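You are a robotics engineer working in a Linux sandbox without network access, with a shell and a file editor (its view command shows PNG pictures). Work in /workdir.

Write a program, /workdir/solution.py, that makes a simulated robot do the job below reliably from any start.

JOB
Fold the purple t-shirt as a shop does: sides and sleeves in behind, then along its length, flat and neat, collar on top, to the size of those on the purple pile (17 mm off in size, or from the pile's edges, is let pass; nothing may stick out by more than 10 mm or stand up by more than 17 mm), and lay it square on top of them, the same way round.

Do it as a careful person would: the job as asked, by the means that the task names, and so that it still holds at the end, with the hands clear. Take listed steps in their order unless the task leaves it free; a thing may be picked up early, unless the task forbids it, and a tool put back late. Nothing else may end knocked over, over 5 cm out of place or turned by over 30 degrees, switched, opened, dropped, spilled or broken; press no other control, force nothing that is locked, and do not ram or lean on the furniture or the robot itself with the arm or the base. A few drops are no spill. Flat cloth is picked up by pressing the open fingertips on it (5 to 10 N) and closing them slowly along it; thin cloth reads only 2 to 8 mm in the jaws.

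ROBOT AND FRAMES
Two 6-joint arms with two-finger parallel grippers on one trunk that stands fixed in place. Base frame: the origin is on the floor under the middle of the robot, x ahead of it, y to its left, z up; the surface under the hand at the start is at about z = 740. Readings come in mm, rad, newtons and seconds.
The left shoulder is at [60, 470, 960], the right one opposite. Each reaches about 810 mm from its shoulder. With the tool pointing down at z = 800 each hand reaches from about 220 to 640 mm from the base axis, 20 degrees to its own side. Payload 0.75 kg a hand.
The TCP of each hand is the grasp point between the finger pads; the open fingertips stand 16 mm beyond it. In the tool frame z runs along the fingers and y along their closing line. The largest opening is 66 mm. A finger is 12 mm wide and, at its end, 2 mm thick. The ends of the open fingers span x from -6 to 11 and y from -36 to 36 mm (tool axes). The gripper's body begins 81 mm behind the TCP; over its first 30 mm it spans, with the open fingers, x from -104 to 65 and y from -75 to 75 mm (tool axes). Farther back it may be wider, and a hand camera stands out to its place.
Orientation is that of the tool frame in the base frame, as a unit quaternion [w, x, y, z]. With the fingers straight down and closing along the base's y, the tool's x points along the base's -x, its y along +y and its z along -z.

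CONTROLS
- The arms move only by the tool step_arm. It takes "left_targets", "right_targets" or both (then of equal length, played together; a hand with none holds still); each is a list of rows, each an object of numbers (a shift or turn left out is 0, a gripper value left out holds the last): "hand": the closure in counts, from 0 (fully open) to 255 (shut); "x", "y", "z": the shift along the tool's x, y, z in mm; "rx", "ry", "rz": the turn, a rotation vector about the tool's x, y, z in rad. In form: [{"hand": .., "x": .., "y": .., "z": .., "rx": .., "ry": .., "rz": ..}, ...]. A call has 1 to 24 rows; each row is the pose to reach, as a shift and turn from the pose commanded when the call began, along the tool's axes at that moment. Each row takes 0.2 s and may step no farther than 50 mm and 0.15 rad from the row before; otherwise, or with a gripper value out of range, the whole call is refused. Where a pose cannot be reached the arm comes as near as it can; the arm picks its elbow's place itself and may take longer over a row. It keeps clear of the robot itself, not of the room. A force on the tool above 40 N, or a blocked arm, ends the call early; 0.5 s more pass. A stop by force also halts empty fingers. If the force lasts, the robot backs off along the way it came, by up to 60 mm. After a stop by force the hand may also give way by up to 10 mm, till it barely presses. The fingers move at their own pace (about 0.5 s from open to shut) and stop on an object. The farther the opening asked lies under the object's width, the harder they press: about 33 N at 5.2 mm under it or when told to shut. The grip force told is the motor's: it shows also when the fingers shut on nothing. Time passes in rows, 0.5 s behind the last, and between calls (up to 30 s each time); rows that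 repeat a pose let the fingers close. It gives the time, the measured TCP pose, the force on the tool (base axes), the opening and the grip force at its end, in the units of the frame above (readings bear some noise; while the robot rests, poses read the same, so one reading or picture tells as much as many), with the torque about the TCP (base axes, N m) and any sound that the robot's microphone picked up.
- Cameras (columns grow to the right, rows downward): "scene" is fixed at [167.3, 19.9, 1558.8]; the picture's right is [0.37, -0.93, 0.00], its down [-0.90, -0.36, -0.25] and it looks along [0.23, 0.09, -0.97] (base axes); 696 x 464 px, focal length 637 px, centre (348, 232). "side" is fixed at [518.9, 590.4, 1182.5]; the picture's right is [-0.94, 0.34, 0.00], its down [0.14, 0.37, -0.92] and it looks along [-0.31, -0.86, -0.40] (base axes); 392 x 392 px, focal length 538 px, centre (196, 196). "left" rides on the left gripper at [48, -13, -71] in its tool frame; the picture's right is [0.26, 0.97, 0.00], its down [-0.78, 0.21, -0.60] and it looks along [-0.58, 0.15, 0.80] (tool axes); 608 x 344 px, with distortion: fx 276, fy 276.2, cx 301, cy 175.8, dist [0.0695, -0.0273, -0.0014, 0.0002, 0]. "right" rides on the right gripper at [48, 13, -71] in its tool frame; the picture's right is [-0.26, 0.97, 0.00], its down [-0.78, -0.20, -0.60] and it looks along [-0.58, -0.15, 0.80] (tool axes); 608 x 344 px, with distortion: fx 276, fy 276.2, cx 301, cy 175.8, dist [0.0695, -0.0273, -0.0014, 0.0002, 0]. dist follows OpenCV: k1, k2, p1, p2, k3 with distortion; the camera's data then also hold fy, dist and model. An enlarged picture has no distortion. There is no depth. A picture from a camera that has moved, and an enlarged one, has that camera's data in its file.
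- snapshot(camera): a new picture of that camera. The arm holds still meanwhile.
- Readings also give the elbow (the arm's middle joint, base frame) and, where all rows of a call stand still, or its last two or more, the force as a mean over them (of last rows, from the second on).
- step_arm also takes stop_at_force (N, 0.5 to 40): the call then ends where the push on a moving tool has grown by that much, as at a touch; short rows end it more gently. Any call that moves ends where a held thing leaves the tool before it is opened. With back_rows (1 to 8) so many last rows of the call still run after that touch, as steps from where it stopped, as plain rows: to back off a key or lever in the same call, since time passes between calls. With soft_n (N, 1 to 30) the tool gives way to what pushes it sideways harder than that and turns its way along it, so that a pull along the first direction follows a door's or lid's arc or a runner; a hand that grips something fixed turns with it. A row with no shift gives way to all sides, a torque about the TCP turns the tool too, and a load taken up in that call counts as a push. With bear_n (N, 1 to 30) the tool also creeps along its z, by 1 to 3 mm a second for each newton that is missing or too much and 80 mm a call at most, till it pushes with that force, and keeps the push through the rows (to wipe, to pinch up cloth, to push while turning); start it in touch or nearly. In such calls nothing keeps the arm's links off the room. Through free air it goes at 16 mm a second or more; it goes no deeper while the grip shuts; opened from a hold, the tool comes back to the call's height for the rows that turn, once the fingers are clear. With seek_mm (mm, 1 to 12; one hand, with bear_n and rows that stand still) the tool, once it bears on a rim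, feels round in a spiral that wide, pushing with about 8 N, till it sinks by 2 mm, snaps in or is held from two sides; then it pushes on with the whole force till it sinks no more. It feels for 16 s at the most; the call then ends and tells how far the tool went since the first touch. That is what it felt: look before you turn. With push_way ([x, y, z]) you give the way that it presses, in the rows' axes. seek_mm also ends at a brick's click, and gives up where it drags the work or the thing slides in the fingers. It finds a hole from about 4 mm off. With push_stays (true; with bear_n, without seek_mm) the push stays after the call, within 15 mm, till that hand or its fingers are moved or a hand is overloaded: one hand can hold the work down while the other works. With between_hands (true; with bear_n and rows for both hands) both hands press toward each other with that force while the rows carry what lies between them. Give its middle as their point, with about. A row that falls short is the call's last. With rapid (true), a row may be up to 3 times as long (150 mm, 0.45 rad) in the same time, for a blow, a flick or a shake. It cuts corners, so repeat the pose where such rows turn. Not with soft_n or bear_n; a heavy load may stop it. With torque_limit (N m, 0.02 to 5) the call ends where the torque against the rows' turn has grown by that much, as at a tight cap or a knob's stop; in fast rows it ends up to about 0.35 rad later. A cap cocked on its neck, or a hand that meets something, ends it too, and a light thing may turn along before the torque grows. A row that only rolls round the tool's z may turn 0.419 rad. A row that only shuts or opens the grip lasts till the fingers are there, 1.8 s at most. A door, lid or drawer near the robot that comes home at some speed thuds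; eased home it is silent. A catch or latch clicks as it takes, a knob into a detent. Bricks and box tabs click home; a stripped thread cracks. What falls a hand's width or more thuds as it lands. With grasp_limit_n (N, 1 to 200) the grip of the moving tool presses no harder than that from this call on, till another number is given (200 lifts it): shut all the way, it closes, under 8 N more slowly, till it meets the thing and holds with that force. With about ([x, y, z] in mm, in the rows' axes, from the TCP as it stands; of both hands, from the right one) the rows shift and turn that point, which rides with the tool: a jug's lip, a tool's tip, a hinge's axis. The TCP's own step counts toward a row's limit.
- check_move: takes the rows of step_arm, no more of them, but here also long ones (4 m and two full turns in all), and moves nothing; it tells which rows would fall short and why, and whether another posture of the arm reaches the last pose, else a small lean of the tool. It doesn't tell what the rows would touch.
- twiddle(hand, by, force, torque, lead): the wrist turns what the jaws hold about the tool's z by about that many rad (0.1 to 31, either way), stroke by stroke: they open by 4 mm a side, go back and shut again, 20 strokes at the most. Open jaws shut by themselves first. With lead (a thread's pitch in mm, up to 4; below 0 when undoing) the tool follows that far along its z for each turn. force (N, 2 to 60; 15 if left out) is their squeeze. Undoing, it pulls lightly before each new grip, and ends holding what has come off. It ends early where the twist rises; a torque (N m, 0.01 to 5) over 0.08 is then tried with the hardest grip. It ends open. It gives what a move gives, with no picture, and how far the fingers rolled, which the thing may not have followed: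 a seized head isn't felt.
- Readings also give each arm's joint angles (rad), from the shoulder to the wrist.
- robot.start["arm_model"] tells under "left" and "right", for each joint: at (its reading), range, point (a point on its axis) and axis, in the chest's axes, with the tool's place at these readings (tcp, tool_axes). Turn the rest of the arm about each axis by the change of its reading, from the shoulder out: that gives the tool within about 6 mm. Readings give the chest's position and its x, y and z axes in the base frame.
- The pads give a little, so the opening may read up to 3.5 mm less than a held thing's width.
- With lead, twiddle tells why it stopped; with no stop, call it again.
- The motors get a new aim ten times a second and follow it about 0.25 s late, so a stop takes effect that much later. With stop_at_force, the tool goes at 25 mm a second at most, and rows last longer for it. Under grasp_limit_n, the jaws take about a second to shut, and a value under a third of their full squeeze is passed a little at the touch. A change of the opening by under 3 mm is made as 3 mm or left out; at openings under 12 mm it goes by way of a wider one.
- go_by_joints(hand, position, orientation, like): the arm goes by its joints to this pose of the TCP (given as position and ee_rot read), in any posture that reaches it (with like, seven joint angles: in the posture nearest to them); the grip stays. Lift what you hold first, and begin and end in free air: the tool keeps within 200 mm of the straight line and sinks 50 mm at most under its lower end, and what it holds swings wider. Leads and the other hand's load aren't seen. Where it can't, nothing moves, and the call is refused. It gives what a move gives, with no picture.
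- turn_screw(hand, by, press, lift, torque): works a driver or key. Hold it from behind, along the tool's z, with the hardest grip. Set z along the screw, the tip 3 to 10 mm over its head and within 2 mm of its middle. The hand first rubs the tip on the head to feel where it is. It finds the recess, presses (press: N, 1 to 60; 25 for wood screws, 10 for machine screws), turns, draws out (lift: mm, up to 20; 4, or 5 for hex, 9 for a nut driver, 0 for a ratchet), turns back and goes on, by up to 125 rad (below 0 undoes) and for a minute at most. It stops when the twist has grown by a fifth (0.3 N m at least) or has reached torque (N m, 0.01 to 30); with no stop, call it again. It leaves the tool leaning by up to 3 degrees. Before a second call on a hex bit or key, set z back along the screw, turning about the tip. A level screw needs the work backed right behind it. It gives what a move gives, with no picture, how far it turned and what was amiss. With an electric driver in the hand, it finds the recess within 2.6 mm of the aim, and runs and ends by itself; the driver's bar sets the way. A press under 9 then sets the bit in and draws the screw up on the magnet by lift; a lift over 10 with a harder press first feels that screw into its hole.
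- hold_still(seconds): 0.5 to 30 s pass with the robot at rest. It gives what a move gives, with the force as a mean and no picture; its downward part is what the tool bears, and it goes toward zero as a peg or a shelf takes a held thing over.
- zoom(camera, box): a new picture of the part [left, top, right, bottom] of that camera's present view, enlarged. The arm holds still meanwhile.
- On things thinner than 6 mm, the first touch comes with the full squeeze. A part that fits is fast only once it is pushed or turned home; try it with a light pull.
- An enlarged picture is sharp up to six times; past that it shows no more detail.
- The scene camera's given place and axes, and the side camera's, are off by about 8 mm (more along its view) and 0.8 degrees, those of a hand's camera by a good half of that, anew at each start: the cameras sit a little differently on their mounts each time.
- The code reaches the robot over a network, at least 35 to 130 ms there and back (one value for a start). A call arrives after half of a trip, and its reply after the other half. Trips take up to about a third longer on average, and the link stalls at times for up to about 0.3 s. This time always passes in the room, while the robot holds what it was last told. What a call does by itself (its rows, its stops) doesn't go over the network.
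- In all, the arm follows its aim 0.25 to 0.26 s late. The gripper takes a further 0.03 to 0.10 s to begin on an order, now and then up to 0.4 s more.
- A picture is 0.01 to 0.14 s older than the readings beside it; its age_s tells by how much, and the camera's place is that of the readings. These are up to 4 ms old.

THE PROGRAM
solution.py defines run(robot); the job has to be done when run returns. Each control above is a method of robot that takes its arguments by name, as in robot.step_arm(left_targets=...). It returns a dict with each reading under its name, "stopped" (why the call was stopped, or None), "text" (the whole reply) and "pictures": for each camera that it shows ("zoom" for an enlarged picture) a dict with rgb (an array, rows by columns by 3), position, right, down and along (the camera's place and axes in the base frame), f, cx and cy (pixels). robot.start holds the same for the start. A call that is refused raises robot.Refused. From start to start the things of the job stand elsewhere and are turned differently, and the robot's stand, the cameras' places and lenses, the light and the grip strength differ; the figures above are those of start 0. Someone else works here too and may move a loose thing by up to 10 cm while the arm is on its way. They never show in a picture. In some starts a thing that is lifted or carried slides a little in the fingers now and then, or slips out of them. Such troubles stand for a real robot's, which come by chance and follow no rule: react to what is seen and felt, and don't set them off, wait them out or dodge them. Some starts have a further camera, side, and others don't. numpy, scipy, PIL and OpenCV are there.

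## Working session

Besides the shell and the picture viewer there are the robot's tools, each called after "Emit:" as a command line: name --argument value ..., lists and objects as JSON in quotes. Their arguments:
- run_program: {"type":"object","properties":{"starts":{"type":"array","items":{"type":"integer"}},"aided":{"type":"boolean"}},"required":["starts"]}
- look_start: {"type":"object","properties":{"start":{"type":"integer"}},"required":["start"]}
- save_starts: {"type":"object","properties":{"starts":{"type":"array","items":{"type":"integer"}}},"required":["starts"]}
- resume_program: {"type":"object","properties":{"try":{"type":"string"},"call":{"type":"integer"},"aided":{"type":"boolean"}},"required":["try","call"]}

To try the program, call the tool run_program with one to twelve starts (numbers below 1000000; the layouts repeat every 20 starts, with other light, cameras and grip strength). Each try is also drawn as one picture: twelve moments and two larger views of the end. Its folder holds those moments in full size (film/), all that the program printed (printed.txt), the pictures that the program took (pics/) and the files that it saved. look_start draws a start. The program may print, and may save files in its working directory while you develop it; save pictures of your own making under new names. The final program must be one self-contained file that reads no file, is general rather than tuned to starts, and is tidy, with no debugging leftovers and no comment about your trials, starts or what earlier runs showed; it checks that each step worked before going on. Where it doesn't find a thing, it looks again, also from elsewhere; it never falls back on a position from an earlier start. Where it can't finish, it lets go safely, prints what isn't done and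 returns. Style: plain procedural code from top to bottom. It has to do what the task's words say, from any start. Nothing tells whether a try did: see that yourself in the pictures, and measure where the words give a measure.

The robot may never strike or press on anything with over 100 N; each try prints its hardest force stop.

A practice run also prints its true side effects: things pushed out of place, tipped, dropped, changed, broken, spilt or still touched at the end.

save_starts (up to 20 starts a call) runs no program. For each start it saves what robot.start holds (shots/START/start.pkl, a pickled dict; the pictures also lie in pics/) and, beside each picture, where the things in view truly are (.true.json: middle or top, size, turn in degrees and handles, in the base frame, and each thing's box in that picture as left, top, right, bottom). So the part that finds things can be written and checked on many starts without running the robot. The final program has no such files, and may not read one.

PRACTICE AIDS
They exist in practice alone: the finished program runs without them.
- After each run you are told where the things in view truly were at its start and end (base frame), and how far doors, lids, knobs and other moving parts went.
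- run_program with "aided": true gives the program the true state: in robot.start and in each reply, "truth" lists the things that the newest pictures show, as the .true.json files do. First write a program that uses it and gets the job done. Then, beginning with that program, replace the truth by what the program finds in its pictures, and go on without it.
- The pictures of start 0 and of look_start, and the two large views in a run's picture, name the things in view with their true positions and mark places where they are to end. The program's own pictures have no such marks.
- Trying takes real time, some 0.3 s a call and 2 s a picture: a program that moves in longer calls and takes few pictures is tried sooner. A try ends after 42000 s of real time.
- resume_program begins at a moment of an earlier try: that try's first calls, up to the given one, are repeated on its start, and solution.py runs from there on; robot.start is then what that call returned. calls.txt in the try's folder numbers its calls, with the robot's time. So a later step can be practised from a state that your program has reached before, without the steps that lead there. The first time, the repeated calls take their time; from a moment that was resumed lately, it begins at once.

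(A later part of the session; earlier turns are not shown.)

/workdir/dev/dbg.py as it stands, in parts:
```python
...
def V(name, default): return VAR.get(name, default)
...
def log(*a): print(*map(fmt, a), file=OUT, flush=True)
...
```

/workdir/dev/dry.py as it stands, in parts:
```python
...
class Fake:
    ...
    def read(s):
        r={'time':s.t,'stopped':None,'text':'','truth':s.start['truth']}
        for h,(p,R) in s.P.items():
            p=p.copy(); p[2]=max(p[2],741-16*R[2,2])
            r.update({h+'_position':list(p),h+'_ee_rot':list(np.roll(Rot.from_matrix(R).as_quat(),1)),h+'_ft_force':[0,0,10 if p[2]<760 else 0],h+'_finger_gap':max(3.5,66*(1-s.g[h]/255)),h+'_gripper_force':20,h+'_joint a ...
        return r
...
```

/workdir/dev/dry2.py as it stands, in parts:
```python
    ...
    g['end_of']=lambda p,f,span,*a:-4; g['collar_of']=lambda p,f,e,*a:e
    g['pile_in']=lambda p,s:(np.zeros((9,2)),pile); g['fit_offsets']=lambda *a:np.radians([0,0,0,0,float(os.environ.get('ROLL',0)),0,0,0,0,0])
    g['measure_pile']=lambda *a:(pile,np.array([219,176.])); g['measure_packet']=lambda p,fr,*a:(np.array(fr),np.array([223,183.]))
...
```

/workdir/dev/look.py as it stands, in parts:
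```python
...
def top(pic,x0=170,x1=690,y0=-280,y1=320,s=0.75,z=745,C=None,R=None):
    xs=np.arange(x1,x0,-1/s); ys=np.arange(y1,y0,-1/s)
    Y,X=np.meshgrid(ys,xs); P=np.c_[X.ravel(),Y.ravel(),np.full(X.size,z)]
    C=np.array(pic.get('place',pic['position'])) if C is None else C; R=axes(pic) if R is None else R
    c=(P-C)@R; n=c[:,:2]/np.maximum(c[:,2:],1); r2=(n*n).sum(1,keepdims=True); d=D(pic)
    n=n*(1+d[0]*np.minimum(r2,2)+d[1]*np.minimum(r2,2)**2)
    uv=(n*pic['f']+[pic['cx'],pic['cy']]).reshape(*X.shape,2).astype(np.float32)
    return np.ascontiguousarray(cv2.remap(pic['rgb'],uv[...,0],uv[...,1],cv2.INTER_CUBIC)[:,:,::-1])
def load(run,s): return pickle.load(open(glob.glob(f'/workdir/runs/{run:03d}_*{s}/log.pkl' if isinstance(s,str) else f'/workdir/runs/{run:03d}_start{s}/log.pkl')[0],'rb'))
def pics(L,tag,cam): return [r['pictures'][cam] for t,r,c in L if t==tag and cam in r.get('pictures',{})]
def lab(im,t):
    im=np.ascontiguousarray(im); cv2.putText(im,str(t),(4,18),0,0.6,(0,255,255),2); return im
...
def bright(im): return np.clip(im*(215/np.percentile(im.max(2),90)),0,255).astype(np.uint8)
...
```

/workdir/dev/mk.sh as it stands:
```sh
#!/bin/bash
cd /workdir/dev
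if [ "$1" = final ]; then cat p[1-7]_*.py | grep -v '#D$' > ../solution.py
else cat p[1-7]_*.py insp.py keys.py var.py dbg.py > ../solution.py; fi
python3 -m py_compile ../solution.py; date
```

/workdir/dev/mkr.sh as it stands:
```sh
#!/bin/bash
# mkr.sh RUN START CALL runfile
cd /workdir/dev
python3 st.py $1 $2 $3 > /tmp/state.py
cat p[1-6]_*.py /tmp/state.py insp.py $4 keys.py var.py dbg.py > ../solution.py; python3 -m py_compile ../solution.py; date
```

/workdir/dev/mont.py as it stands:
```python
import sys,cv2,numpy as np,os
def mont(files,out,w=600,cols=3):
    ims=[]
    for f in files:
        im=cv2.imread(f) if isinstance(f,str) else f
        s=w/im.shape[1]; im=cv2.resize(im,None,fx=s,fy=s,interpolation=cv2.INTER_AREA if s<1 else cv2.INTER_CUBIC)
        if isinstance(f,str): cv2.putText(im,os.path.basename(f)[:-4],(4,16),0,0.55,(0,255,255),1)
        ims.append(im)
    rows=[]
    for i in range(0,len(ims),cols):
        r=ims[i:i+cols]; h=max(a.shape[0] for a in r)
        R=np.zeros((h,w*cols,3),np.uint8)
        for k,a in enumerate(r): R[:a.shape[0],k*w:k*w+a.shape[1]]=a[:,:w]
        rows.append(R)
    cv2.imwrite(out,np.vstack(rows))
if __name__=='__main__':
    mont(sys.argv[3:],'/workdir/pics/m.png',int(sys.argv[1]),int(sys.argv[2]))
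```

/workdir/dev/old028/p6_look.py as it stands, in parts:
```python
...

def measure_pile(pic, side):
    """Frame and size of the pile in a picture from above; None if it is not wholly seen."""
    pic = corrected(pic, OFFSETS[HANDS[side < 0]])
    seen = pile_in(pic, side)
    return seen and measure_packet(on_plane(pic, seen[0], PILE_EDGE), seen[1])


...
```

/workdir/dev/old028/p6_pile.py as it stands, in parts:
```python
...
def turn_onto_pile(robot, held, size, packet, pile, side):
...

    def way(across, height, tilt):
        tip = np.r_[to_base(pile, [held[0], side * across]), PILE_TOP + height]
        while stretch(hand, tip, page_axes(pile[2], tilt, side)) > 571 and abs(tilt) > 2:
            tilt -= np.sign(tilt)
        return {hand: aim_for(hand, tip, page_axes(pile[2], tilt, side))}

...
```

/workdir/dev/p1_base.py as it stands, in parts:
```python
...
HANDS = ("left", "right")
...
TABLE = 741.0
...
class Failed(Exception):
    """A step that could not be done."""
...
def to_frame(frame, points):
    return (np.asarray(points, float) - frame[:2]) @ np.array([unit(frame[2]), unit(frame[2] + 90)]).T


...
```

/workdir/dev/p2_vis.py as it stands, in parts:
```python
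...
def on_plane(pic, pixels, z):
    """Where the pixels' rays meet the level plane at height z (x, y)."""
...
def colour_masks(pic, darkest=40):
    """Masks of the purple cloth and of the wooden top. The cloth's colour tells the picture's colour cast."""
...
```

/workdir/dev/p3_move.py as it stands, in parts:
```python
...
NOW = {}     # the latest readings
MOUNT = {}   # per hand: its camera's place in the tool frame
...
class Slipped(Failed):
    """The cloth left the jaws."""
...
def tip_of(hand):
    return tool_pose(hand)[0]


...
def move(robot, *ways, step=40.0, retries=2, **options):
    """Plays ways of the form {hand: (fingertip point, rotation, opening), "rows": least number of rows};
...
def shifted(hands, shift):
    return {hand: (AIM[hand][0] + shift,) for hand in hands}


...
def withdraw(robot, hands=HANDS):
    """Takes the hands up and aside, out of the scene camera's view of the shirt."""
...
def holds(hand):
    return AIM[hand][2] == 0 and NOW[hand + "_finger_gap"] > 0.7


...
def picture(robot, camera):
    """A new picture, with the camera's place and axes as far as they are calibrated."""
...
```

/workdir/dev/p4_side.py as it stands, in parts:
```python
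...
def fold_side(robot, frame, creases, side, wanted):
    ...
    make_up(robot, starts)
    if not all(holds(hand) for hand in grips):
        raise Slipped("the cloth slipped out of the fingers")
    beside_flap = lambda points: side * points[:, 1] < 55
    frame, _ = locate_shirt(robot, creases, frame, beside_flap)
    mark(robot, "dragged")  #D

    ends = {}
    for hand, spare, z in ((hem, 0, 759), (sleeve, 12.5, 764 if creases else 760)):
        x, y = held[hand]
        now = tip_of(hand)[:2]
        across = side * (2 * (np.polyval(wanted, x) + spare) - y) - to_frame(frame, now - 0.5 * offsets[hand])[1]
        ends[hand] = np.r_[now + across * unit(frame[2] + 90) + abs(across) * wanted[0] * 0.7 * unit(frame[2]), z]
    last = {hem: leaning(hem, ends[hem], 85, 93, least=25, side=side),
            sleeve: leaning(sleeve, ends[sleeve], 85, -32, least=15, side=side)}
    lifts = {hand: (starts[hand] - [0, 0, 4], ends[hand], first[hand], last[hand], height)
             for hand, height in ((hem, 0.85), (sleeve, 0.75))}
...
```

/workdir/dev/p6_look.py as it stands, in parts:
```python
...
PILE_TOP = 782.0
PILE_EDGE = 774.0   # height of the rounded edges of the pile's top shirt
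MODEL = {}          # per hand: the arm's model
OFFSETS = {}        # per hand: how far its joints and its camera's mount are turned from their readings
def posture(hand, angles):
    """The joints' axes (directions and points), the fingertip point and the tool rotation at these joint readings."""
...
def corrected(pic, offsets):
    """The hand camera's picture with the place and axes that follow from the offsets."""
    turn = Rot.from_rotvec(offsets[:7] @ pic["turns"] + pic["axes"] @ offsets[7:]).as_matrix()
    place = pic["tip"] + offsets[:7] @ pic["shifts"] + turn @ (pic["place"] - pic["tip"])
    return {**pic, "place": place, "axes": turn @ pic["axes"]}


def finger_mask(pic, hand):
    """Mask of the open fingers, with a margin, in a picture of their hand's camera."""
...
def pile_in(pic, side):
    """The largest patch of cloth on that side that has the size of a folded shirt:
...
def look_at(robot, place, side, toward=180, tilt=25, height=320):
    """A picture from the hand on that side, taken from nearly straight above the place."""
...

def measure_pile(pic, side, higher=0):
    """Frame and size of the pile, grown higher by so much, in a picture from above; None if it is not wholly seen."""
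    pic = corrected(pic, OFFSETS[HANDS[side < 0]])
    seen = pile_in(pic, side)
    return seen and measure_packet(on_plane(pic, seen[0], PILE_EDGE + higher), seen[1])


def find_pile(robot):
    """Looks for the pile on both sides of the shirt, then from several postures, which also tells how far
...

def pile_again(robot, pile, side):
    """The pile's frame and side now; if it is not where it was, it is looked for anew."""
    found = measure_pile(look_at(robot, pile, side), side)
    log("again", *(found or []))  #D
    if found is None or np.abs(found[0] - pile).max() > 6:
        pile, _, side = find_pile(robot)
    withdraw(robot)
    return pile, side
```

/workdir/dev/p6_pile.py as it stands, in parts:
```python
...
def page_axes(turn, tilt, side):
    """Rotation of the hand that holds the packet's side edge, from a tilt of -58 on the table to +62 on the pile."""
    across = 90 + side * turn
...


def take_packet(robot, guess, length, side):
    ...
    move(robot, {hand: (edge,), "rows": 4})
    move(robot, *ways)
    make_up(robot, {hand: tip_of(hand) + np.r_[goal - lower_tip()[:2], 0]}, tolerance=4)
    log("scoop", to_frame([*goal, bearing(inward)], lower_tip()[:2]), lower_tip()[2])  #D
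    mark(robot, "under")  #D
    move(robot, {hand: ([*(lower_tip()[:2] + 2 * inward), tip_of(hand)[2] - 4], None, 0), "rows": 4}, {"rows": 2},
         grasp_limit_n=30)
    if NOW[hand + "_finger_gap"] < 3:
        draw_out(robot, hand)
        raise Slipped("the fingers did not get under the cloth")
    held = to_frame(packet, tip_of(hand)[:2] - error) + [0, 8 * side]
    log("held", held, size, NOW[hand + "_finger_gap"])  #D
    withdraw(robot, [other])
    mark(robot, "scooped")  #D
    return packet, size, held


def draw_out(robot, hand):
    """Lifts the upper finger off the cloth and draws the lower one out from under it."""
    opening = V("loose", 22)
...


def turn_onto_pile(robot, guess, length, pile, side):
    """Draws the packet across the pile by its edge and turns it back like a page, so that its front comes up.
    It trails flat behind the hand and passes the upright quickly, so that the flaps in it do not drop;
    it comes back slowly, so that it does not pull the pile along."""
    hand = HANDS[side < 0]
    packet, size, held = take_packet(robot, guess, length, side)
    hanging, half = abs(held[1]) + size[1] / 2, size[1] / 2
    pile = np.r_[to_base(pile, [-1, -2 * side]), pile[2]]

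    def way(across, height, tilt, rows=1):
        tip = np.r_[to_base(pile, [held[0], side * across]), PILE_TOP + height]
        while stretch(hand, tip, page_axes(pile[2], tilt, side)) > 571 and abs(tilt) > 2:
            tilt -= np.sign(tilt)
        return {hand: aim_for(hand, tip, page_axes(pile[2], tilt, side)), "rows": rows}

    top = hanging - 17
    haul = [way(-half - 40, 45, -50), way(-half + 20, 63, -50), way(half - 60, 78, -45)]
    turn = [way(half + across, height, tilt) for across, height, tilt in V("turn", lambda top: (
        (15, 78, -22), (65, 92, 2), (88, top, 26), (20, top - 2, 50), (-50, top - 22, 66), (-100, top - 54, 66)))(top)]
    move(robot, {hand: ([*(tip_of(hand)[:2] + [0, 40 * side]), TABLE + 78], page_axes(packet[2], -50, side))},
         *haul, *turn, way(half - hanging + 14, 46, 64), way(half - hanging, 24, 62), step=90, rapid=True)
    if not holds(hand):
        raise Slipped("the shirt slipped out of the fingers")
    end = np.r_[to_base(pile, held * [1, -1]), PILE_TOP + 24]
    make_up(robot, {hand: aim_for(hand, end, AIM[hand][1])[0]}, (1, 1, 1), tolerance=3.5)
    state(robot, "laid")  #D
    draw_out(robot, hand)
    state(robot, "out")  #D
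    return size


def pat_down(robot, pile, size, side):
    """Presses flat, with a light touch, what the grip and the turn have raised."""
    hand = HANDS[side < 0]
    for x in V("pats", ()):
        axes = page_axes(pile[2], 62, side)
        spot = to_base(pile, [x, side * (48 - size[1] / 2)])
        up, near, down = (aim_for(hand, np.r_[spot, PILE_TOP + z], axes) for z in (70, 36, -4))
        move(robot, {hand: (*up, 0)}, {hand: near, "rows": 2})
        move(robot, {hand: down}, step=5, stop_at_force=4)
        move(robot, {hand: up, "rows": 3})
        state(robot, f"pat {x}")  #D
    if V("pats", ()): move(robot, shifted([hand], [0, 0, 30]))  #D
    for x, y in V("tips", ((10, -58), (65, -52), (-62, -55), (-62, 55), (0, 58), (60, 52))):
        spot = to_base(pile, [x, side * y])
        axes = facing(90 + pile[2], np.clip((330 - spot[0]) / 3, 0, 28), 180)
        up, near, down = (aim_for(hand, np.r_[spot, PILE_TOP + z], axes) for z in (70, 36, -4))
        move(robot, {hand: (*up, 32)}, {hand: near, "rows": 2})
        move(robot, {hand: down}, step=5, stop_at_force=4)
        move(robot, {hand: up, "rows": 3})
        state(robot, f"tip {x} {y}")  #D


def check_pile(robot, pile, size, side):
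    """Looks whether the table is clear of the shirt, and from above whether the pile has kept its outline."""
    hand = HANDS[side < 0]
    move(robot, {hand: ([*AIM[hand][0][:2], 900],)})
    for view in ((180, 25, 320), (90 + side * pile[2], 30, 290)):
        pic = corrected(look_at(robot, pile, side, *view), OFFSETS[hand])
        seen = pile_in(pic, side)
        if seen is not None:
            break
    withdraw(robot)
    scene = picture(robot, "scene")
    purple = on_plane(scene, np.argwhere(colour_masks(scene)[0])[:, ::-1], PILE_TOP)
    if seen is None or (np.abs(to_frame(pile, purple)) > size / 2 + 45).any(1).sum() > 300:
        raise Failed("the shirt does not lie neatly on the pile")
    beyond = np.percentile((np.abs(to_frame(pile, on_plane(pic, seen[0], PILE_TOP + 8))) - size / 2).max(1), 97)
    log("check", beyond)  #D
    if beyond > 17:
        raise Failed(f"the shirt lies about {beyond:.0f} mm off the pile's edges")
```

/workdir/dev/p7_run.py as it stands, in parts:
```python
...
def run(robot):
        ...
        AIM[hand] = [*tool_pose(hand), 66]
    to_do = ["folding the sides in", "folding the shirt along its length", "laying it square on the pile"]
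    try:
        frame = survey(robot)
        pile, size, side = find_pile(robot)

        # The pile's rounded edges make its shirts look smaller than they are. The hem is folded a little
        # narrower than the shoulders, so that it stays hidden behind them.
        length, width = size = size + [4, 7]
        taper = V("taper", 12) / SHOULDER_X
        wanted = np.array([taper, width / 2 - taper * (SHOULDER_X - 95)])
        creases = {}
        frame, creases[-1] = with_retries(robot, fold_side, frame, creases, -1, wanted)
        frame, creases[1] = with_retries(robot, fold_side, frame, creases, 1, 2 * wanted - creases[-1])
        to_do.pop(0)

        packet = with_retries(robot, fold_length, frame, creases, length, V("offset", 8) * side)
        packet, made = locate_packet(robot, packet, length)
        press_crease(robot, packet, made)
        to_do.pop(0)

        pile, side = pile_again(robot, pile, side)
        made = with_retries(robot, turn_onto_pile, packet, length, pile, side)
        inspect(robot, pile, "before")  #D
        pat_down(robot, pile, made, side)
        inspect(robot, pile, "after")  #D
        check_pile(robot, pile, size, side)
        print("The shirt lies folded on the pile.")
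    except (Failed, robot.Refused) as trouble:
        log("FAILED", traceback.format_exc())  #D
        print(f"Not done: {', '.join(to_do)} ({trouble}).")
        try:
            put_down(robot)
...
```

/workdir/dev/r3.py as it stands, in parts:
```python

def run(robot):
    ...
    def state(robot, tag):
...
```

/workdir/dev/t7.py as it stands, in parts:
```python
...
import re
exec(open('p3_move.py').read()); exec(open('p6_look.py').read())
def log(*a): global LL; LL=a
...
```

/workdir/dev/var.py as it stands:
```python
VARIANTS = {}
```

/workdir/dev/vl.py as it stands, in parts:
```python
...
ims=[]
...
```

```bash
cd /workdir/dev; python3 vl.py 35:11; ls ../runs/035_start11/film ../runs/034_start11/film
```

```text
35:11 own [[58, 117], [70, -35], [25, 38], [25, -48]] neck [90, -2] top 830.0 c [-8, -1] corners [[86, 93], [-80, 97], [-112, -74], [89, -100]]
../runs/034_start11/film:
00_0s.png
01_14s.png
02_34s.png
03_44s.png
04_57s.png
05_72s.png
06_89s.png
07_99s.png
08_119s.png
09_137s.png
10_182s.png
11_191s.png

../runs/035_start11/film:
00_0s.png
01_10s.png
02_23s.png
03_40s.png
04_52s.png
05_67s.png
06_80s.png
07_93s.png
08_105s.png
09_124s.png
10_141s.png
11_149s.png
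```

View /workdir/pics/m.png

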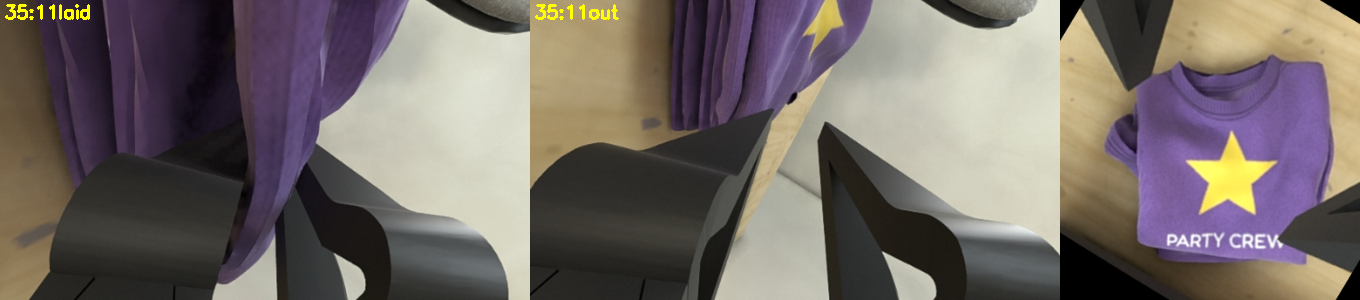

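```bash
cd /workdir/dev && cat > tv.sh <<'EOF'
#!/bin/bash
# tv.sh 'tuple expression in b (= hanging-41)' [more variant args]
echo "VARIANTS = {'r': dict(turn=lambda top: (lambda b: $1)(top - 24), $2)}" > /workdir/dev/var.py
cd /workdir/dev; ./mkr.sh ${R:-34} ${S:-11} ${C:-116} r3.py
EOF
chmod +x tv.sh; ./tv.sh '((15,78,-35),(90,74,-14),(118,b-22,10),(60,b-20,34),(-15,b-12,58),(-75,70,66))'
```

```text
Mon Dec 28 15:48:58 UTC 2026
```

Emit:
resume_program --try "034_start11" --call 116 --aided true

```text
start 11: the program ran to its end; ended at 149 s after 10 calls; force stops 0; side effects: none; picture: runs/036_start11/film.png
truly, at the start (base frame, mm): purple t-shirt middle [431.0, 20.0, 742.0], its own corners (two of the hem, then the upper outer ends) [[200.0, -147.0, 742.0], [200.0, 186.0, 742.0], [546.0, 272.0, 743.0], [546.0, -232.0, 743.0]], the middle of its top edge [634.0, 20.0, 742.0], 100% lying open; folded purple t-shirt middle [330.0, 419.0, 771.0], turned -59.0 degrees; folded purple t-shirt middle [342.0, 414.0, 750.0], turned -61.0 degrees; confetti tube middle [570.0, -474.0, 845.0], turned -95.0 degrees
truly, at the end (base frame, mm): purple t-shirt middle [325.0, 406.0, 795.0], its own corners (two of the hem, then the upper outer ends) [[392.0, 506.0, 786.0], [413.0, 423.0, 794.0], [340.0, 471.0, 792.0], [377.0, 389.0, 800.0]], the middle of its top edge [414.0, 465.0, 783.0], 28% lying open; folded purple t-shirt middle [330.0, 418.0, 771.0], turned -59.0 degrees; folded purple t-shirt middle [342.0, 414.0, 750.0], turned -61.0 degrees; confetti tube middle [570.0, -474.0, 845.0], turned -95.0 degrees; confetti tube middle [575.0, -557.0, 845.0], turned -88.0 degrees
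own [[98, 43], [74, -38], [36, 40], [25, -49]] neck [96, -3] c [-10, -8] corners [[91, 92], [-96, 85], [-108, -85], [88, -104]] top 822.0 pile [330. 418.  31.]
['  t=140.9 _run_code>turn_onto_pile | l [357.4, 383.9, 801.8] e=[2.1, -0.1, 3.8] F=[-7, 6, 5] g=7.8\n', '#laid top [854.0] pile [330.0, 418.0, 771.0, -59.0]\n', '#out top [822.0] pile [330.0, 418.0, 771.0, -59.0]\n']
```

```bash
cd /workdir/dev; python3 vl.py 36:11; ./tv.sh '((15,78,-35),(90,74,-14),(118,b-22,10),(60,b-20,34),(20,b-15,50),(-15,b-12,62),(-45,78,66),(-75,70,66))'
```

```text
36:11 own [[98, 43], [73, -39], [35, 39], [25, -50]] neck [96, -4] top 822.0 c [-11, -9] corners [[91, 91], [-96, 85], [-109, -86], [87, -105]]
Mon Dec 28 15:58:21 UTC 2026
```

View /workdir/pics/m.png

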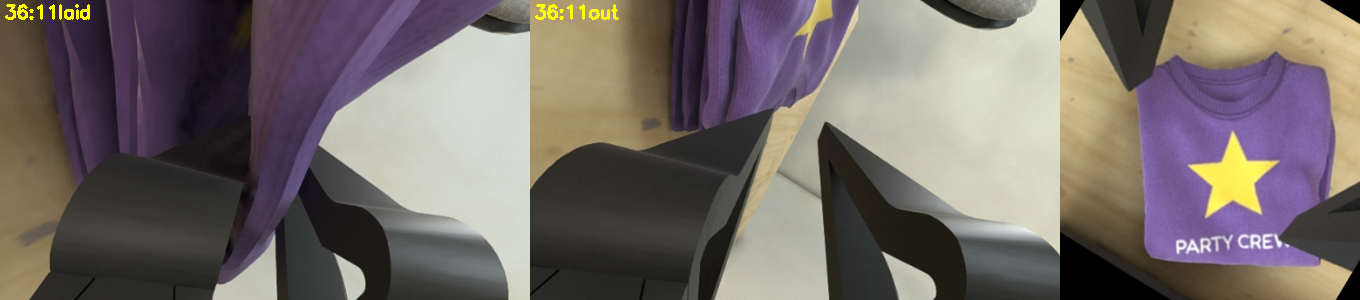

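Emit:
resume_program --try "034_start11" --call 116 --aided true

```text
start 11: the program ran to its end; ended at 149 s after 9 calls; force stops 0; side effects: none; picture: runs/037_start11/film.png
truly, at the start (base frame, mm): purple t-shirt middle [431.0, 20.0, 742.0], its own corners (two of the hem, then the upper outer ends) [[200.0, -147.0, 742.0], [200.0, 186.0, 742.0], [546.0, 272.0, 743.0], [546.0, -232.0, 743.0]], the middle of its top edge [634.0, 20.0, 742.0], 100% lying open; folded purple t-shirt middle [330.0, 419.0, 771.0], turned -59.0 degrees; folded purple t-shirt middle [342.0, 414.0, 750.0], turned -61.0 degrees; confetti tube middle [570.0, -474.0, 845.0], turned -95.0 degrees
truly, at the end (base frame, mm): purple t-shirt middle [324.0, 406.0, 798.0], its own corners (two of the hem, then the upper outer ends) [[361.0, 506.0, 786.0], [403.0, 418.0, 786.0], [339.0, 467.0, 805.0], [375.0, 390.0, 809.0]], the middle of its top edge [407.0, 461.0, 783.0], 27% lying open; folded purple t-shirt middle [330.0, 419.0, 771.0], turned -59.0 degrees; folded purple t-shirt middle [342.0, 414.0, 750.0], turned -61.0 degrees; confetti tube middle [570.0, -474.0, 845.0], turned -95.0 degrees; confetti tube middle [575.0, -557.0, 845.0], turned -88.0 degrees
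own [[71, 59], [62, -38], [32, 37], [24, -48]] neck [88, -4] c [-12, -8] corners [[88, 88], [-93, 86], [-109, -85], [81, -104]] top 822.0 pile [330. 419.  31.]
['  t=141.3 _run_code>turn_onto_pile | l [356.4, 382.8, 801.5] e=[1.1, -1.1, 3.5] F=[-7, 6, 6] g=7.8\n', '#laid top [857.0] pile [330.0, 419.0, 771.0, -59.0]\n', '#out top [822.0] pile [330.0, 419.0, 771.0, -59.0]\n']
```

```bash
cd /workdir/dev; ./tv.sh '((15,78,-22),(90,74,2),(118,b-22,26),(60,b-20,50),(-15,b-12,66),(-75,70,66))'
```

```text
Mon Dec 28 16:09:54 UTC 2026
```

Emit:
resume_program --try "034_start11" --call 116 --aided true

```text
start 11: the program ran to its end; ended at 149 s after 10 calls; force stops 0; side effects: none; picture: runs/038_start11/film.png
truly, at the start (base frame, mm): purple t-shirt middle [431.0, 20.0, 742.0], its own corners (two of the hem, then the upper outer ends) [[200.0, -147.0, 742.0], [200.0, 186.0, 742.0], [546.0, 272.0, 743.0], [546.0, -232.0, 743.0]], the middle of its top edge [634.0, 20.0, 742.0], 100% lying open; folded purple t-shirt middle [330.0, 419.0, 771.0], turned -59.0 degrees; folded purple t-shirt middle [342.0, 414.0, 750.0], turned -61.0 degrees; confetti tube middle [570.0, -474.0, 845.0], turned -95.0 degrees
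truly, at the end (base frame, mm): purple t-shirt middle [325.0, 408.0, 798.0], its own corners (two of the hem, then the upper outer ends) [[344.0, 505.0, 786.0], [408.0, 422.0, 790.0], [339.0, 465.0, 809.0], [376.0, 390.0, 806.0]], the middle of its top edge [405.0, 464.0, 783.0], 27% lying open; folded purple t-shirt middle [330.0, 419.0, 771.0], turned -59.0 degrees; folded purple t-shirt middle [342.0, 414.0, 750.0], turned -61.0 degrees; confetti tube middle [570.0, -474.0, 845.0], turned -95.0 degrees; confetti tube middle [575.0, -557.0, 845.0], turned -88.0 degrees
own [[56, 67], [68, -38], [31, 35], [24, -49]] neck [87, 0] c [-10, -7] corners [[92, 85], [-94, 92], [-110, -80], [89, -100]] top 827.0 pile [330. 419.  31.]
['  t=141.0 _run_code>turn_onto_pile | l [357.1, 383.7, 801.9] e=[1.8, -0.2, 3.9] F=[-7, 6, 6] g=7.8\n', '#laid top [835.0] pile [330.0, 419.0, 771.0, -59.0]\n', '#out top [827.0] pile [330.0, 419.0, 771.0, -59.0]\n']
```

```bash
cd /workdir/dev; python3 - <<'EOF'
from look import *
exec(open('p1_base.py').read())
ims=[]; c=np.array([330,419,31.])
for run in (34,35,36,37,38):
    L=load(run,11); p=pics(L,'before' if run==34 else 'after','left')[-1]
    im=bright(top(p,c[0]-190,c[0]+190,c[1]-190,c[1]+190,1.6,797))
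    M=cv2.getRotationMatrix2D((304,304),-c[2],1); im=cv2.warpAffine(im,M,(608,608))[64:544,84:524]
    g=cv2.cvtColor(im,cv2.COLOR_BGR2GRAY); ims.append(lab(cv2.cvtColor(cv2.createCLAHE(3.0,(4,4)).apply(g),cv2.COLOR_GRAY2BGR),run))
mont(ims,'../pics/m.png',300,5)
EOF
```

```text
(no output)
```

View /workdir/pics/m.png

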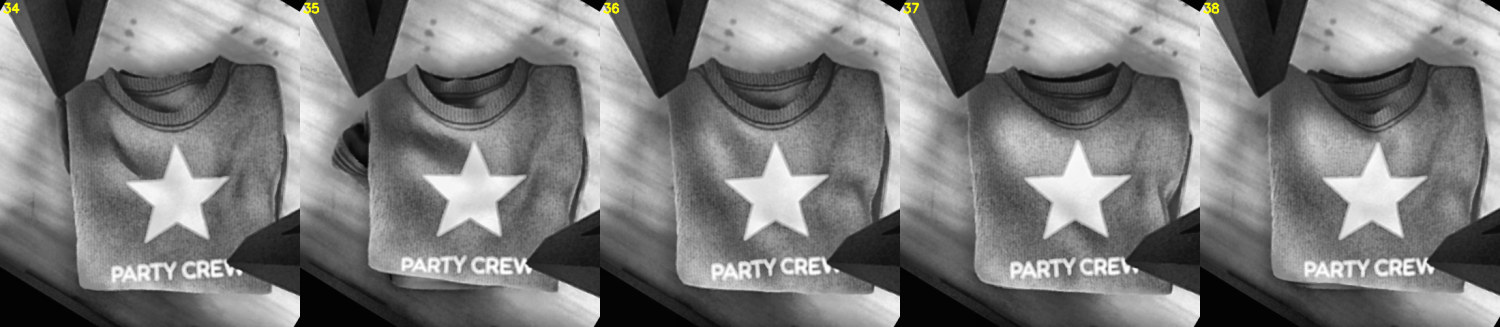

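```bash
cd /workdir/dev && cat > fs.py <<'EOF'
import glob,sys,re,numpy as np
np.set_printoptions(suppress=True,linewidth=200,precision=1)
R=[]
for d in sorted(sum([glob.glob(f'../runs/{int(r):03d}_start*') for r in sys.argv[1:]],[])):
    T=open(d+'/out.txt').read().split('\n'); g=lambda k:[np.array([float(x) for x in re.findall(r'-?\d+\.?\d*|nan',l)]) for l in T if l.startswith(k)]
    F=g('folded'); S=g('strip'); P=g('packet'); Z=g('pile')
    if len(F)<2 or not P: continue
    st=g('starts'); v=[l[5:] for l in T if l.startswith('view')]
    r=np.r_[(F[0][:3]-F[0][3:])[[0,2]],(F[1][:3]-F[1][3:])[[0,2]],S[-1][3:6],P[-1][3:5],Z[0][3:5]]; R.append(r)
    print(d[8:].ljust(13),r,st[0][3:5],st[-1][3:5],v[-1] if v else '',len(st))
print('f1 hem,sh | f2 hem,sh | strip widths | packet | pile'); print(np.median(R,0)); print(np.std(R,0))
EOF
python3 fs.py 31 34
```

```text
031_start11   [  0.6  -2.3  -2.7  -1.3 163.8 175.2 186.6 224.6 182.5 220.8 176.7] [ 571.5 -273.4] [584.6 262.1]  2
031_start12   [  5.8  -4.8  -3.    7.9 162.5 180.  197.5 223.2 188.4 221.1 177.4] [ 578.8 -281.1] [584.1 265. ]  2
031_start14   [  3.1  -2.8  -4.1  -1.5 164.6 177.6 190.5 226.6 183.9 223.7 179.9] [ 579.3 -280.3] [575.9 260.4]  3
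031_start17   [  6.2  -6.5  -0.1   2.2 163.5 176.9 190.2 220.7 185.9 218.5 175.6] [ 579.2 -280.4] [584.8 263.2]  2
031_start19   [ -2.3   2.4   3.   -5.9 169.  176.1 183.3 232.4 181.4 220.7 177.3] [ 577.1 -276.9] [585.9 264.6]  2
031_start2    [  3.6  -9.    1.7  -9.1 168.  174.2 180.4 230.1 182.3 220.5 177.7] [ 570.2 -276.8] [585.4 267.2]  2
031_start903  [ -8.  -24.1   5.4  -1.6 171.3 178.3 185.4 236.6 181.2 219.  176.3] [ 588.6 -286.4] [566.6 271.7]  2
031_start905  [  5.9  -8.1   0.9   2.5 173.7 184.9 196.2 230.  190.  226.3 183.2] [ 575.3 -278.7] [585.7 263.7]  2
031_start918  [  2.4  -5.6  -4.5  -0.6 162.7 175.8 188.9 224.8 182.  222.8 178.1] [ 579.6 -280.5] [582.1 261.2]  2
031_start921  [  4.2  -0.9  -2.5   9.4 164.9 182.7 200.5 230.6 185.4 224.2 179.1] [ 573.5 -277.9] [570.5 268.3]  2
031_start923  [  4.3  -6.4   0.5  -5.1 169.3 177.6 185.8 235.1 184.8 222.6 179.7] [ 574.2 -278.1] [586.5 267.3]  2
031_start928  [  1.9   1.5  -2.4   8.4 164.2 180.6 197.  227.  186.7 221.  177.6] [ 574.1 -276.1] [567.1 265.7]  4
034_start10   [ -2.7  -3.3   2.6   1.2 171.2 182.5 193.9 234.  186.8 222.1 180.3] [ 578.8 -280. ] [584.9 266.1] [1.0, 1.0] 2
034_start11   [  1.6  -2.3  -1.9  -4.6 163.7 172.7 181.8 233.1 181.4 219.6 175.6] [ 579.6 -279.4] [584.8 262.2] [1.0, 1.0] 2
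034_start16   [  0.   -4.3  -0.8  -2.7 163.7 174.2 184.8 224.9 180.3 219.  175.3] [ 579.5 -281.1] [585.1 265.2] [1.0, 1.0] 2
034_start17   [  8.5  -4.9  -2.5   1.3 164.1 177.7 191.4 224.4 186.2 220.8 178. ] [ 578.2 -280.8] [585.5 262.8] [1.0, 1.0] 2
034_start19   [  3.3  -9.3  -1.5 -16.5 164.2 170.1 175.9 234.9 180.5 221.7 178.1] [ 579.6 -279.4] [586.2 264.1] [1.0, 1.0] 2
034_start2    [  1.6  -1.8  -1.7  -5.2 166.8 175.6 184.3 237.6 178.  221.9 178.8] [ 579.6 -279.4] [585.6 268.2] [1.0, 1.0] 2
034_start4    [  4.7  -5.   -1.6  -0.5 160.  172.2 184.4 221.5 181.2 218.3 173.5] [ 578.5 -278.9] [586.  262.3] [1.0, 1.0] 2
034_start6    [  7.9  -3.2  -2.   -5.3 160.8 171.5 182.2 221.7 177.6 218.7 174.6] [ 579.2 -278.3] [584.7 262.9] [1.0, 1.0] 2
034_start903  [  6.3 -12.   -2.9  -7.4 162.5 171.6 180.7 235.3 175.9 219.2 176.6] [ 579.6 -279.4] [585.6 263.4] [1.0, 0.0] 2
034_start905  [  3.8  -6.    1.6   2.3 170.6 183.  195.4 233.8 190.1 223.5 180.7] [ 579.6 -279.4] [585.3 263.6] [1.0, 1.0] 2
034_start921  [  1.7  -6.1  -2.7   1.8 165.9 179.7 193.6 237.  185.2 224.3 180.1] [ 579.6 -279.4] [585.6 263.4] [1.0, 0.0] 2
034_start928  [ -2.4  -4.4   3.8   8.  170.1 183.5 196.8 233.9 187.6 221.  177.4] [ 579.6 -279.4] [585.6 263.4] [1.0, 0.0] 2
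f1 hem,sh | f2 hem,sh | strip widths | packet | pile
[  3.2  -4.9  -1.7  -0.9 164.4 177.2 187.8 230.3 183.2 221.  177.6]
[3.7 5.  2.6 5.9 3.6 4.1 6.5 5.4 3.7 2.1 2.1]
```

```bash
cd /workdir/dev && grep -H "^check" ../runs/034_start*/out.txt | sed 's/.*start//' | tr '\n' ' '; python3 - <<'EOF'
from look import *
import re
for f in ('p1_base','p2_vis','p3_move','p6_look'): exec(open(f+'.py').read())
np.set_printoptions(suppress=True,linewidth=200,precision=0)
NOW.update({'chest position':[0,0,960],'chest axes':np.eye(3)}); log=lambda *a:0
for d in sorted(glob.glob('../runs/034_start*'))+sorted(glob.glob('../runs/031_start*')):
    s=int(d.split('start')[1]); T=open(d+'/out.txt').read(); g=lambda k:[np.array([float(x) for x in re.findall(r'-?\d+\.?\d*|nan',l)]) for l in T.split('\n') if l.startswith(k)]
    L=pickle.load(open(d+'/log.pkl','rb')); MODEL.update(pickle.load(open(f'/workdir/shots/{s%20}/start.pkl','rb'))['arm_model'])
    OFFSETS['left']=np.radians(g('fit')[-1][:10]); MOUNT['left']=np.array(eval(re.search(r'mount left (\[.*?\])',T)[1])); pile=g('pile')[-1][:3]; size=g('pile')[-1][3:5]+[4,7]
    I=[i for i,x in enumerate(L) if x[0]=='look_at' and 'left' in x[1].get('pictures',{})]; o=[]
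    for i,z in ((I[-2],PILE_EDGE),(I[-1],PILE_TOP+8)):
        p={**L[i][1]['pictures']['left'],**posture('left',L[i-1][1]['left_joint angles'])}; p['fingers']=finger_mask(p,'left'); p=corrected(p,OFFSETS['left'])
        seen=pile_in(p,1)
        if seen is None: o.append(None); continue
        P=to_frame(pile,on_plane(p,seen[0],z)); o.append(np.r_[np.percentile(P,98,axis=0),-np.percentile(P,2,axis=0)]-np.r_[size,size]/2)
    print(d[8:].ljust(13),*o)
EOF
```

```text
10/out.txt:check 9.7 11/out.txt:check 14.7 16/out.txt:check 7.9 17/out.txt:check 6.2 19/out.txt:check 9.8 2/out.txt:check 12.4 4/out.txt:check 10.6 6/out.txt:check 11.1 903/out.txt:check 7.8 905/out.txt:check 12.7 921/out.txt:check 17.7 928/out.txt:check 11.6 034_start10   [ 5. 14.  1. 13.] [-2. 10.  0.  9.]
034_start11   [-1. 15.  6. 20.] [-7. 11.  3. 15.]
034_start16   [ 1.  9. -1. 14.] [-6.  5. -3.  8.]
034_start17   [ 1.  9.  1. 12.] [-6.  4. -0.  7.]
034_start19   [-1.  6. 11. 15.] [-7.  3.  9. 10.]
034_start2    [ 3.  6. 11. 19.] [-3.  3.  8. 14.]
034_start4    [-10.   8.  -0.  15.] [-17.   6.  -5.  10.]
034_start6    [ 5.  5. -1. 17.] [-3. -0. -6. 12.]
034_start903  [-3. 12.  8. 11.] [-10.   7.   2.   8.]
034_start905  [ 4. 15.  5. 21.] [-3.  9.  1. 14.]
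034_start921  [ 4.  6.  6. 23.] [-4.  2.  4. 18.]
034_start928  [-2. 16.  5. 19.] [-8. 11.  2. 12.]
031_start11   [-2.  8. 19. 23.] [-8.  5. 15. 17.]
031_start12   [ 3. 14. -1. 16.] [-4.  8. -3. 14.]
031_start14   [-7. 14. 12.  9.] [-12.  11.   8.   4.]
031_start17   [-8. 10.  7. 17.] [-14.   4.   5.  14.]
031_start19   [-6. 10. 11. 15.] [-12.   7.   8.   5.]
031_start2    [ 5.  2. 11. 20.] [-1. -1.  7. 14.]
031_start903  [-6. 25. 21. 16.] [-12.  19.  12.  11.]
031_start905  [ 6. 17.  9. 22.] [-1. 11.  6. 10.]
031_start918  [-0. 12. -1. 12.] [-8. 10. -3.  7.]
031_start921  [11. 14.  9. 11.] [ 4. 10.  5.  9.]
031_start923  [10.  5. 14. 10.] [3. 0. 8. 4.]
031_start928  [-2. 18.  6. 15.] [-7. 14.  2. 12.]
```

```bash
cd /workdir/dev && ls ../runs/034_start6/pics | tail -5; ls ../runs/034_start6/pics | wc -l; cat ../runs/034_start6/pics/$(ls ../runs/034_start6/pics | grep json | tail -1) | head -c 600; python3 - <<'EOF'
def sub(f,a,b):
    s=open(f).read(); assert s.count(a)==1,(f,a,s.count(a)); open(f,'w').write(s.replace(a,b))
s=open('p6_pile.py').read()
a=s.index('    top = hanging - 17'); b=s.index('    if not holds(hand):\n        raise Slipped("the shirt slipped')
s=s[:a]+'''    low = hanging - (PILE_TOP - TABLE) + V("top", -16)
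    move(robot, {hand: ([*(tip_of(hand)[:2] + [0, 40 * side]), TABLE + 78], page_axes(packet[2], -50, side))},
         way(-half - 40, 45, -50), way(-half + 20, 63, -50), way(half - 60, 78, -45), way(half + 15, 78, -35),
         way(half + 90, 76, -14), way(half + 117, low, 10), way(half + 60, low + 1, 34), way(half - 15, low + 6, 58),
         way(half - 75, 70, 66), way(half - hanging + 14, 46, 64), way(half - hanging, 24, 62), step=90, rapid=True)
'''+s[b:]
a=s.index('    for x in V("pats"'); b=s.index('    for x, y in V("tips"')
s=s[:a]+s[b:]
s=s.replace('V("tips", ((10, -58), (65, -52), (-62, -55), (-62, 55), (0, 58), (60, 52)))','((10, -58), (65, -52), (-62, -55), (-72, 0), (-62, 55), (0, 58), (60, 52), (35, 5))')
s=s.replace('def pat_down(robot, pile, size, side)','def pat_down(robot, pile, side)').replace('    draw_out(robot, hand)\n    state(robot, "out")  #D\n    return size\n','    draw_out(robot, hand)\n    state(robot, "out")  #D\n')
s=s.replace('def way(across, height, tilt, rows=1):','def way(across, height, tilt):').replace('page_axes(pile[2], tilt, side)), "rows": rows}','page_axes(pile[2], tilt, side))}')
s=s.replace('''    It trails flat behind the hand and passes the upright quickly, so that the flaps in it do not drop;
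    it comes back slowly, so that it does not pull the pile along."""''','''    It trails flat behind the hand, and passes the upright quickly and with its lower edge resting on the table,
    so that the flaps in it cannot drop out."""''')
a=s.index('def check_pile')
s=s[:a]+'''def check_pile(robot, pile, side, before):
    """Looks whether the table is clear of the shirt, and from above whether the pile has kept its outline."""
    move(robot, shifted([HANDS[side < 0]], [0, 0, 50]))
    reach = pile_reach(look_at(robot, pile, side), pile, side)
    if reach is None:
        reach = pile_reach(look_at(robot, pile, side, 90 + side * pile[2], 30, 290), pile, side)
    withdraw(robot)
    scene = picture(robot, "scene")
    purple = on_plane(scene, np.argwhere(colour_masks(scene)[0])[:, ::-1], PILE_TOP)
    if reach is None or (np.abs(to_frame(pile, purple)) > before[:2] + 55).any(1).sum() > 300:
        raise Failed("the shirt does not lie neatly on the pile")
    log("check", reach - before)  #D
    if (reach - before).max() > 17:
        raise Failed(f"the shirt stands out from the pile by about {(reach - before).max():.0f} mm")

'''
open('p6_pile.py','w').write(s)
s=open('p6_look.py').read()
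a=s.index('def pile_again')
s=s[:a]+'''def pile_reach(pic, pile, side):
    """How far from the pile's middle its cloth reaches, to each of the four sides; None if it is not seen."""
    pic = corrected(pic, OFFSETS[HANDS[side < 0]])
    seen = pile_in(pic, side)
    if seen is None or len(seen[0]) < 100:
        return None
    points = to_frame(pile, on_plane(pic, seen[0], PILE_TOP))
    return np.percentile(np.c_[points, -points], 98, axis=0)


def pile_again(robot, pile, side):
    """The pile's frame, side and reach now; if it is not where it was, it is looked for anew."""
    for _ in range(3):
        pic = look_at(robot, pile, side)
        found = measure_pile(pic, side)
        log("again", *(found or []))  #D
        if found and np.abs(found[0] - pile).max() < 7:
            withdraw(robot)
            return pile, side, pile_reach(pic, pile, side)
        pile, _, side = find_pile(robot)
    raise Failed("the pile could not be placed")
'''
open('p6_look.py','w').write(s)
sub('p7_run.py','pile, side = pile_again(robot, pile, side)\n        made = with_retries','pile, side, reach = pile_again(robot, pile, side)\n        with_retries')
sub('p7_run.py','pat_down(robot, pile, made, side)','pat_down(robot, pile, side)')
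sub('p7_run.py','check_pile(robot, pile, size, side)','check_pile(robot, pile, side, reach)')
sub('p7_run.py','length, width = size = size + [4, 7]','length, width = size + [4, 7]')
sub('p4_side.py','''    for hand, spare, z in ((hem, 0, 759), (sleeve, 12.5, 764 if creases else 760)):''','''    for hand, spare, z in ((hem, 1, 759), (sleeve, 14, 764)) if creases else ((hem, -3, 759), (sleeve, 16.5, 760)):''')
sub('p6_look.py','''def measure_pile(pic, side, higher=0):
    """Frame and size of the pile, grown higher by so much, in a picture from above; None if it is not wholly seen."""''','''def measure_pile(pic, side):
    """Frame and size of the pile in a picture from above; None if it is not wholly seen."""''')
sub('p6_look.py','PILE_EDGE + higher)','PILE_EDGE)')
open('var.py','w').write('VARIANTS = {}\n')
EOF
grep -H "^again \[\|^pile" ../runs/03[14]_start*/out.txt | sed 's/.*runs.//; s/.out.txt//' | awk '{printf "%s %s %s %s | ", $1,$2,$3,$4; if (NR%2==0) print ""}'
```

```text
169_left.png
172_left.json
172_left.png
174_scene.json
174_scene.png
122
{"position": [51.7, 15.0, 1544.4], "right": [0.0845, -0.9964, 0.0], "down": [-0.8964, -0.076, -0.4366], "along": [0.4351, 0.0369, -0.8996], "f": 637.4, "cx": 348.0, "cy": 232.0, "age_s": 0.055}031_start11:pile [328.6, 422.9, 33.0] | 031_start11:again [328.9, 422.3, 33.8] | 
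031_start12:pile [357.2, 435.5, -17.1] | 031_start12:again [356.8, 435.2, -17.5] | 
031_start14:pile [468.6, 500.8, 18.8] | 031_start14:again [468.2, 500.4, 18.6] | 
031_start17:pile [300.8, 503.9, -4.1] | 031_start17:again [300.1, 504.0, -4.3] | 
031_start19:pile [468.6, 441.5, 17.1] | 031_start19:again [468.6, 441.5, 16.8] | 
031_start2:pile [466.4, 495.5, 24.0] | 031_start2:again [467.6, 495.9, 24.2] | 
031_start903:pile [364.3, 427.2, -17.0] | 031_start903:again [364.8, 427.2, -16.2] | 
031_start905:pile [421.2, 474.8, -29.2] | 031_start905:again [421.1, 475.2, -28.9] | 
031_start918:pile [466.9, 501.0, 12.1] | 031_start918:again [467.2, 501.2, 12.4] | 
031_start921:pile [455.9, 488.3, 3.3] | 031_start921:again [455.6, 488.4, 3.6] | 
031_start923:pile [366.4, 425.8, -16.6] | 031_start923:again [366.7, 426.4, -15.3] | 
031_start928:pile [395.7, 428.1, -2.0] | 031_start928:again [395.6, 428.0, -1.9] | 
034_start10:pile [386.9, 521.8, 10.0] | 034_start10:again [388.1, 521.4, 10.1] | 
034_start11:pile [327.9, 422.3, 33.1] | 034_start11:again [327.5, 422.2, 33.8] | 
034_start16:pile [385.0, 403.7, 18.8] | 034_start16:again [384.9, 403.4, 18.7] | 
034_start17:pile [302.0, 504.4, -4.3] | 034_start17:again [301.8, 504.4, -4.4] | 
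034_start19:pile [467.8, 441.9, 17.2] | 034_start19:again [467.6, 442.3, 16.9] | 
034_start2:pile [467.4, 496.4, 23.8] | 034_start2:again [467.8, 496.7, 23.9] | 
034_start4:pile [320.1, 371.4, 22.1] | 034_start4:again [319.1, 370.8, 21.9] | 
034_start6:pile [316.7, 398.3, -3.4] | 034_start6:again [315.5, 398.3, -3.5] | 
034_start903:pile [364.7, 427.6, -16.8] | 034_start903:again [364.7, 427.6, -15.9] | 
034_start905:pile [419.0, 473.7, -28.0] | 034_start905:again [419.3, 473.3, -27.9] | 
034_start921:pile [456.4, 487.9, 4.1] | 034_start921:again [457.1, 487.6, 4.0] | 
034_start928:pile [395.0, 429.2, -2.4] | 034_start928:again [395.5, 429.5, -2.4] | 
```

```bash
cd /workdir/dev && sed -i 's/len(seen\[0\]) < 100/len(seen[0]) < 20/' p6_look.py && sed -i "s/np.zeros((9,2)),pile/np.zeros((29,2)),pile/" dry2.py && ./mk.sh && CL=3 python3 dry2.py 2 11 6 17 2>&1 | grep -v "call 37\|Runtime"
```

```text
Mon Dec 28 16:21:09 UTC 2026
start 2
Not done: laying it square on the pile (the shirt does not lie neatly on the pile).
 time 188 calls 100
start 11
Not done: laying it square on the pile (the shirt does not lie neatly on the pile).
 time 185 calls 100
start 6
Not done: laying it square on the pile (the shirt does not lie neatly on the pile).
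 time 186 calls 100
start 17
Not done: laying it square on the pile (the shirt does not lie neatly on the pile).
 time 187 calls 100
```

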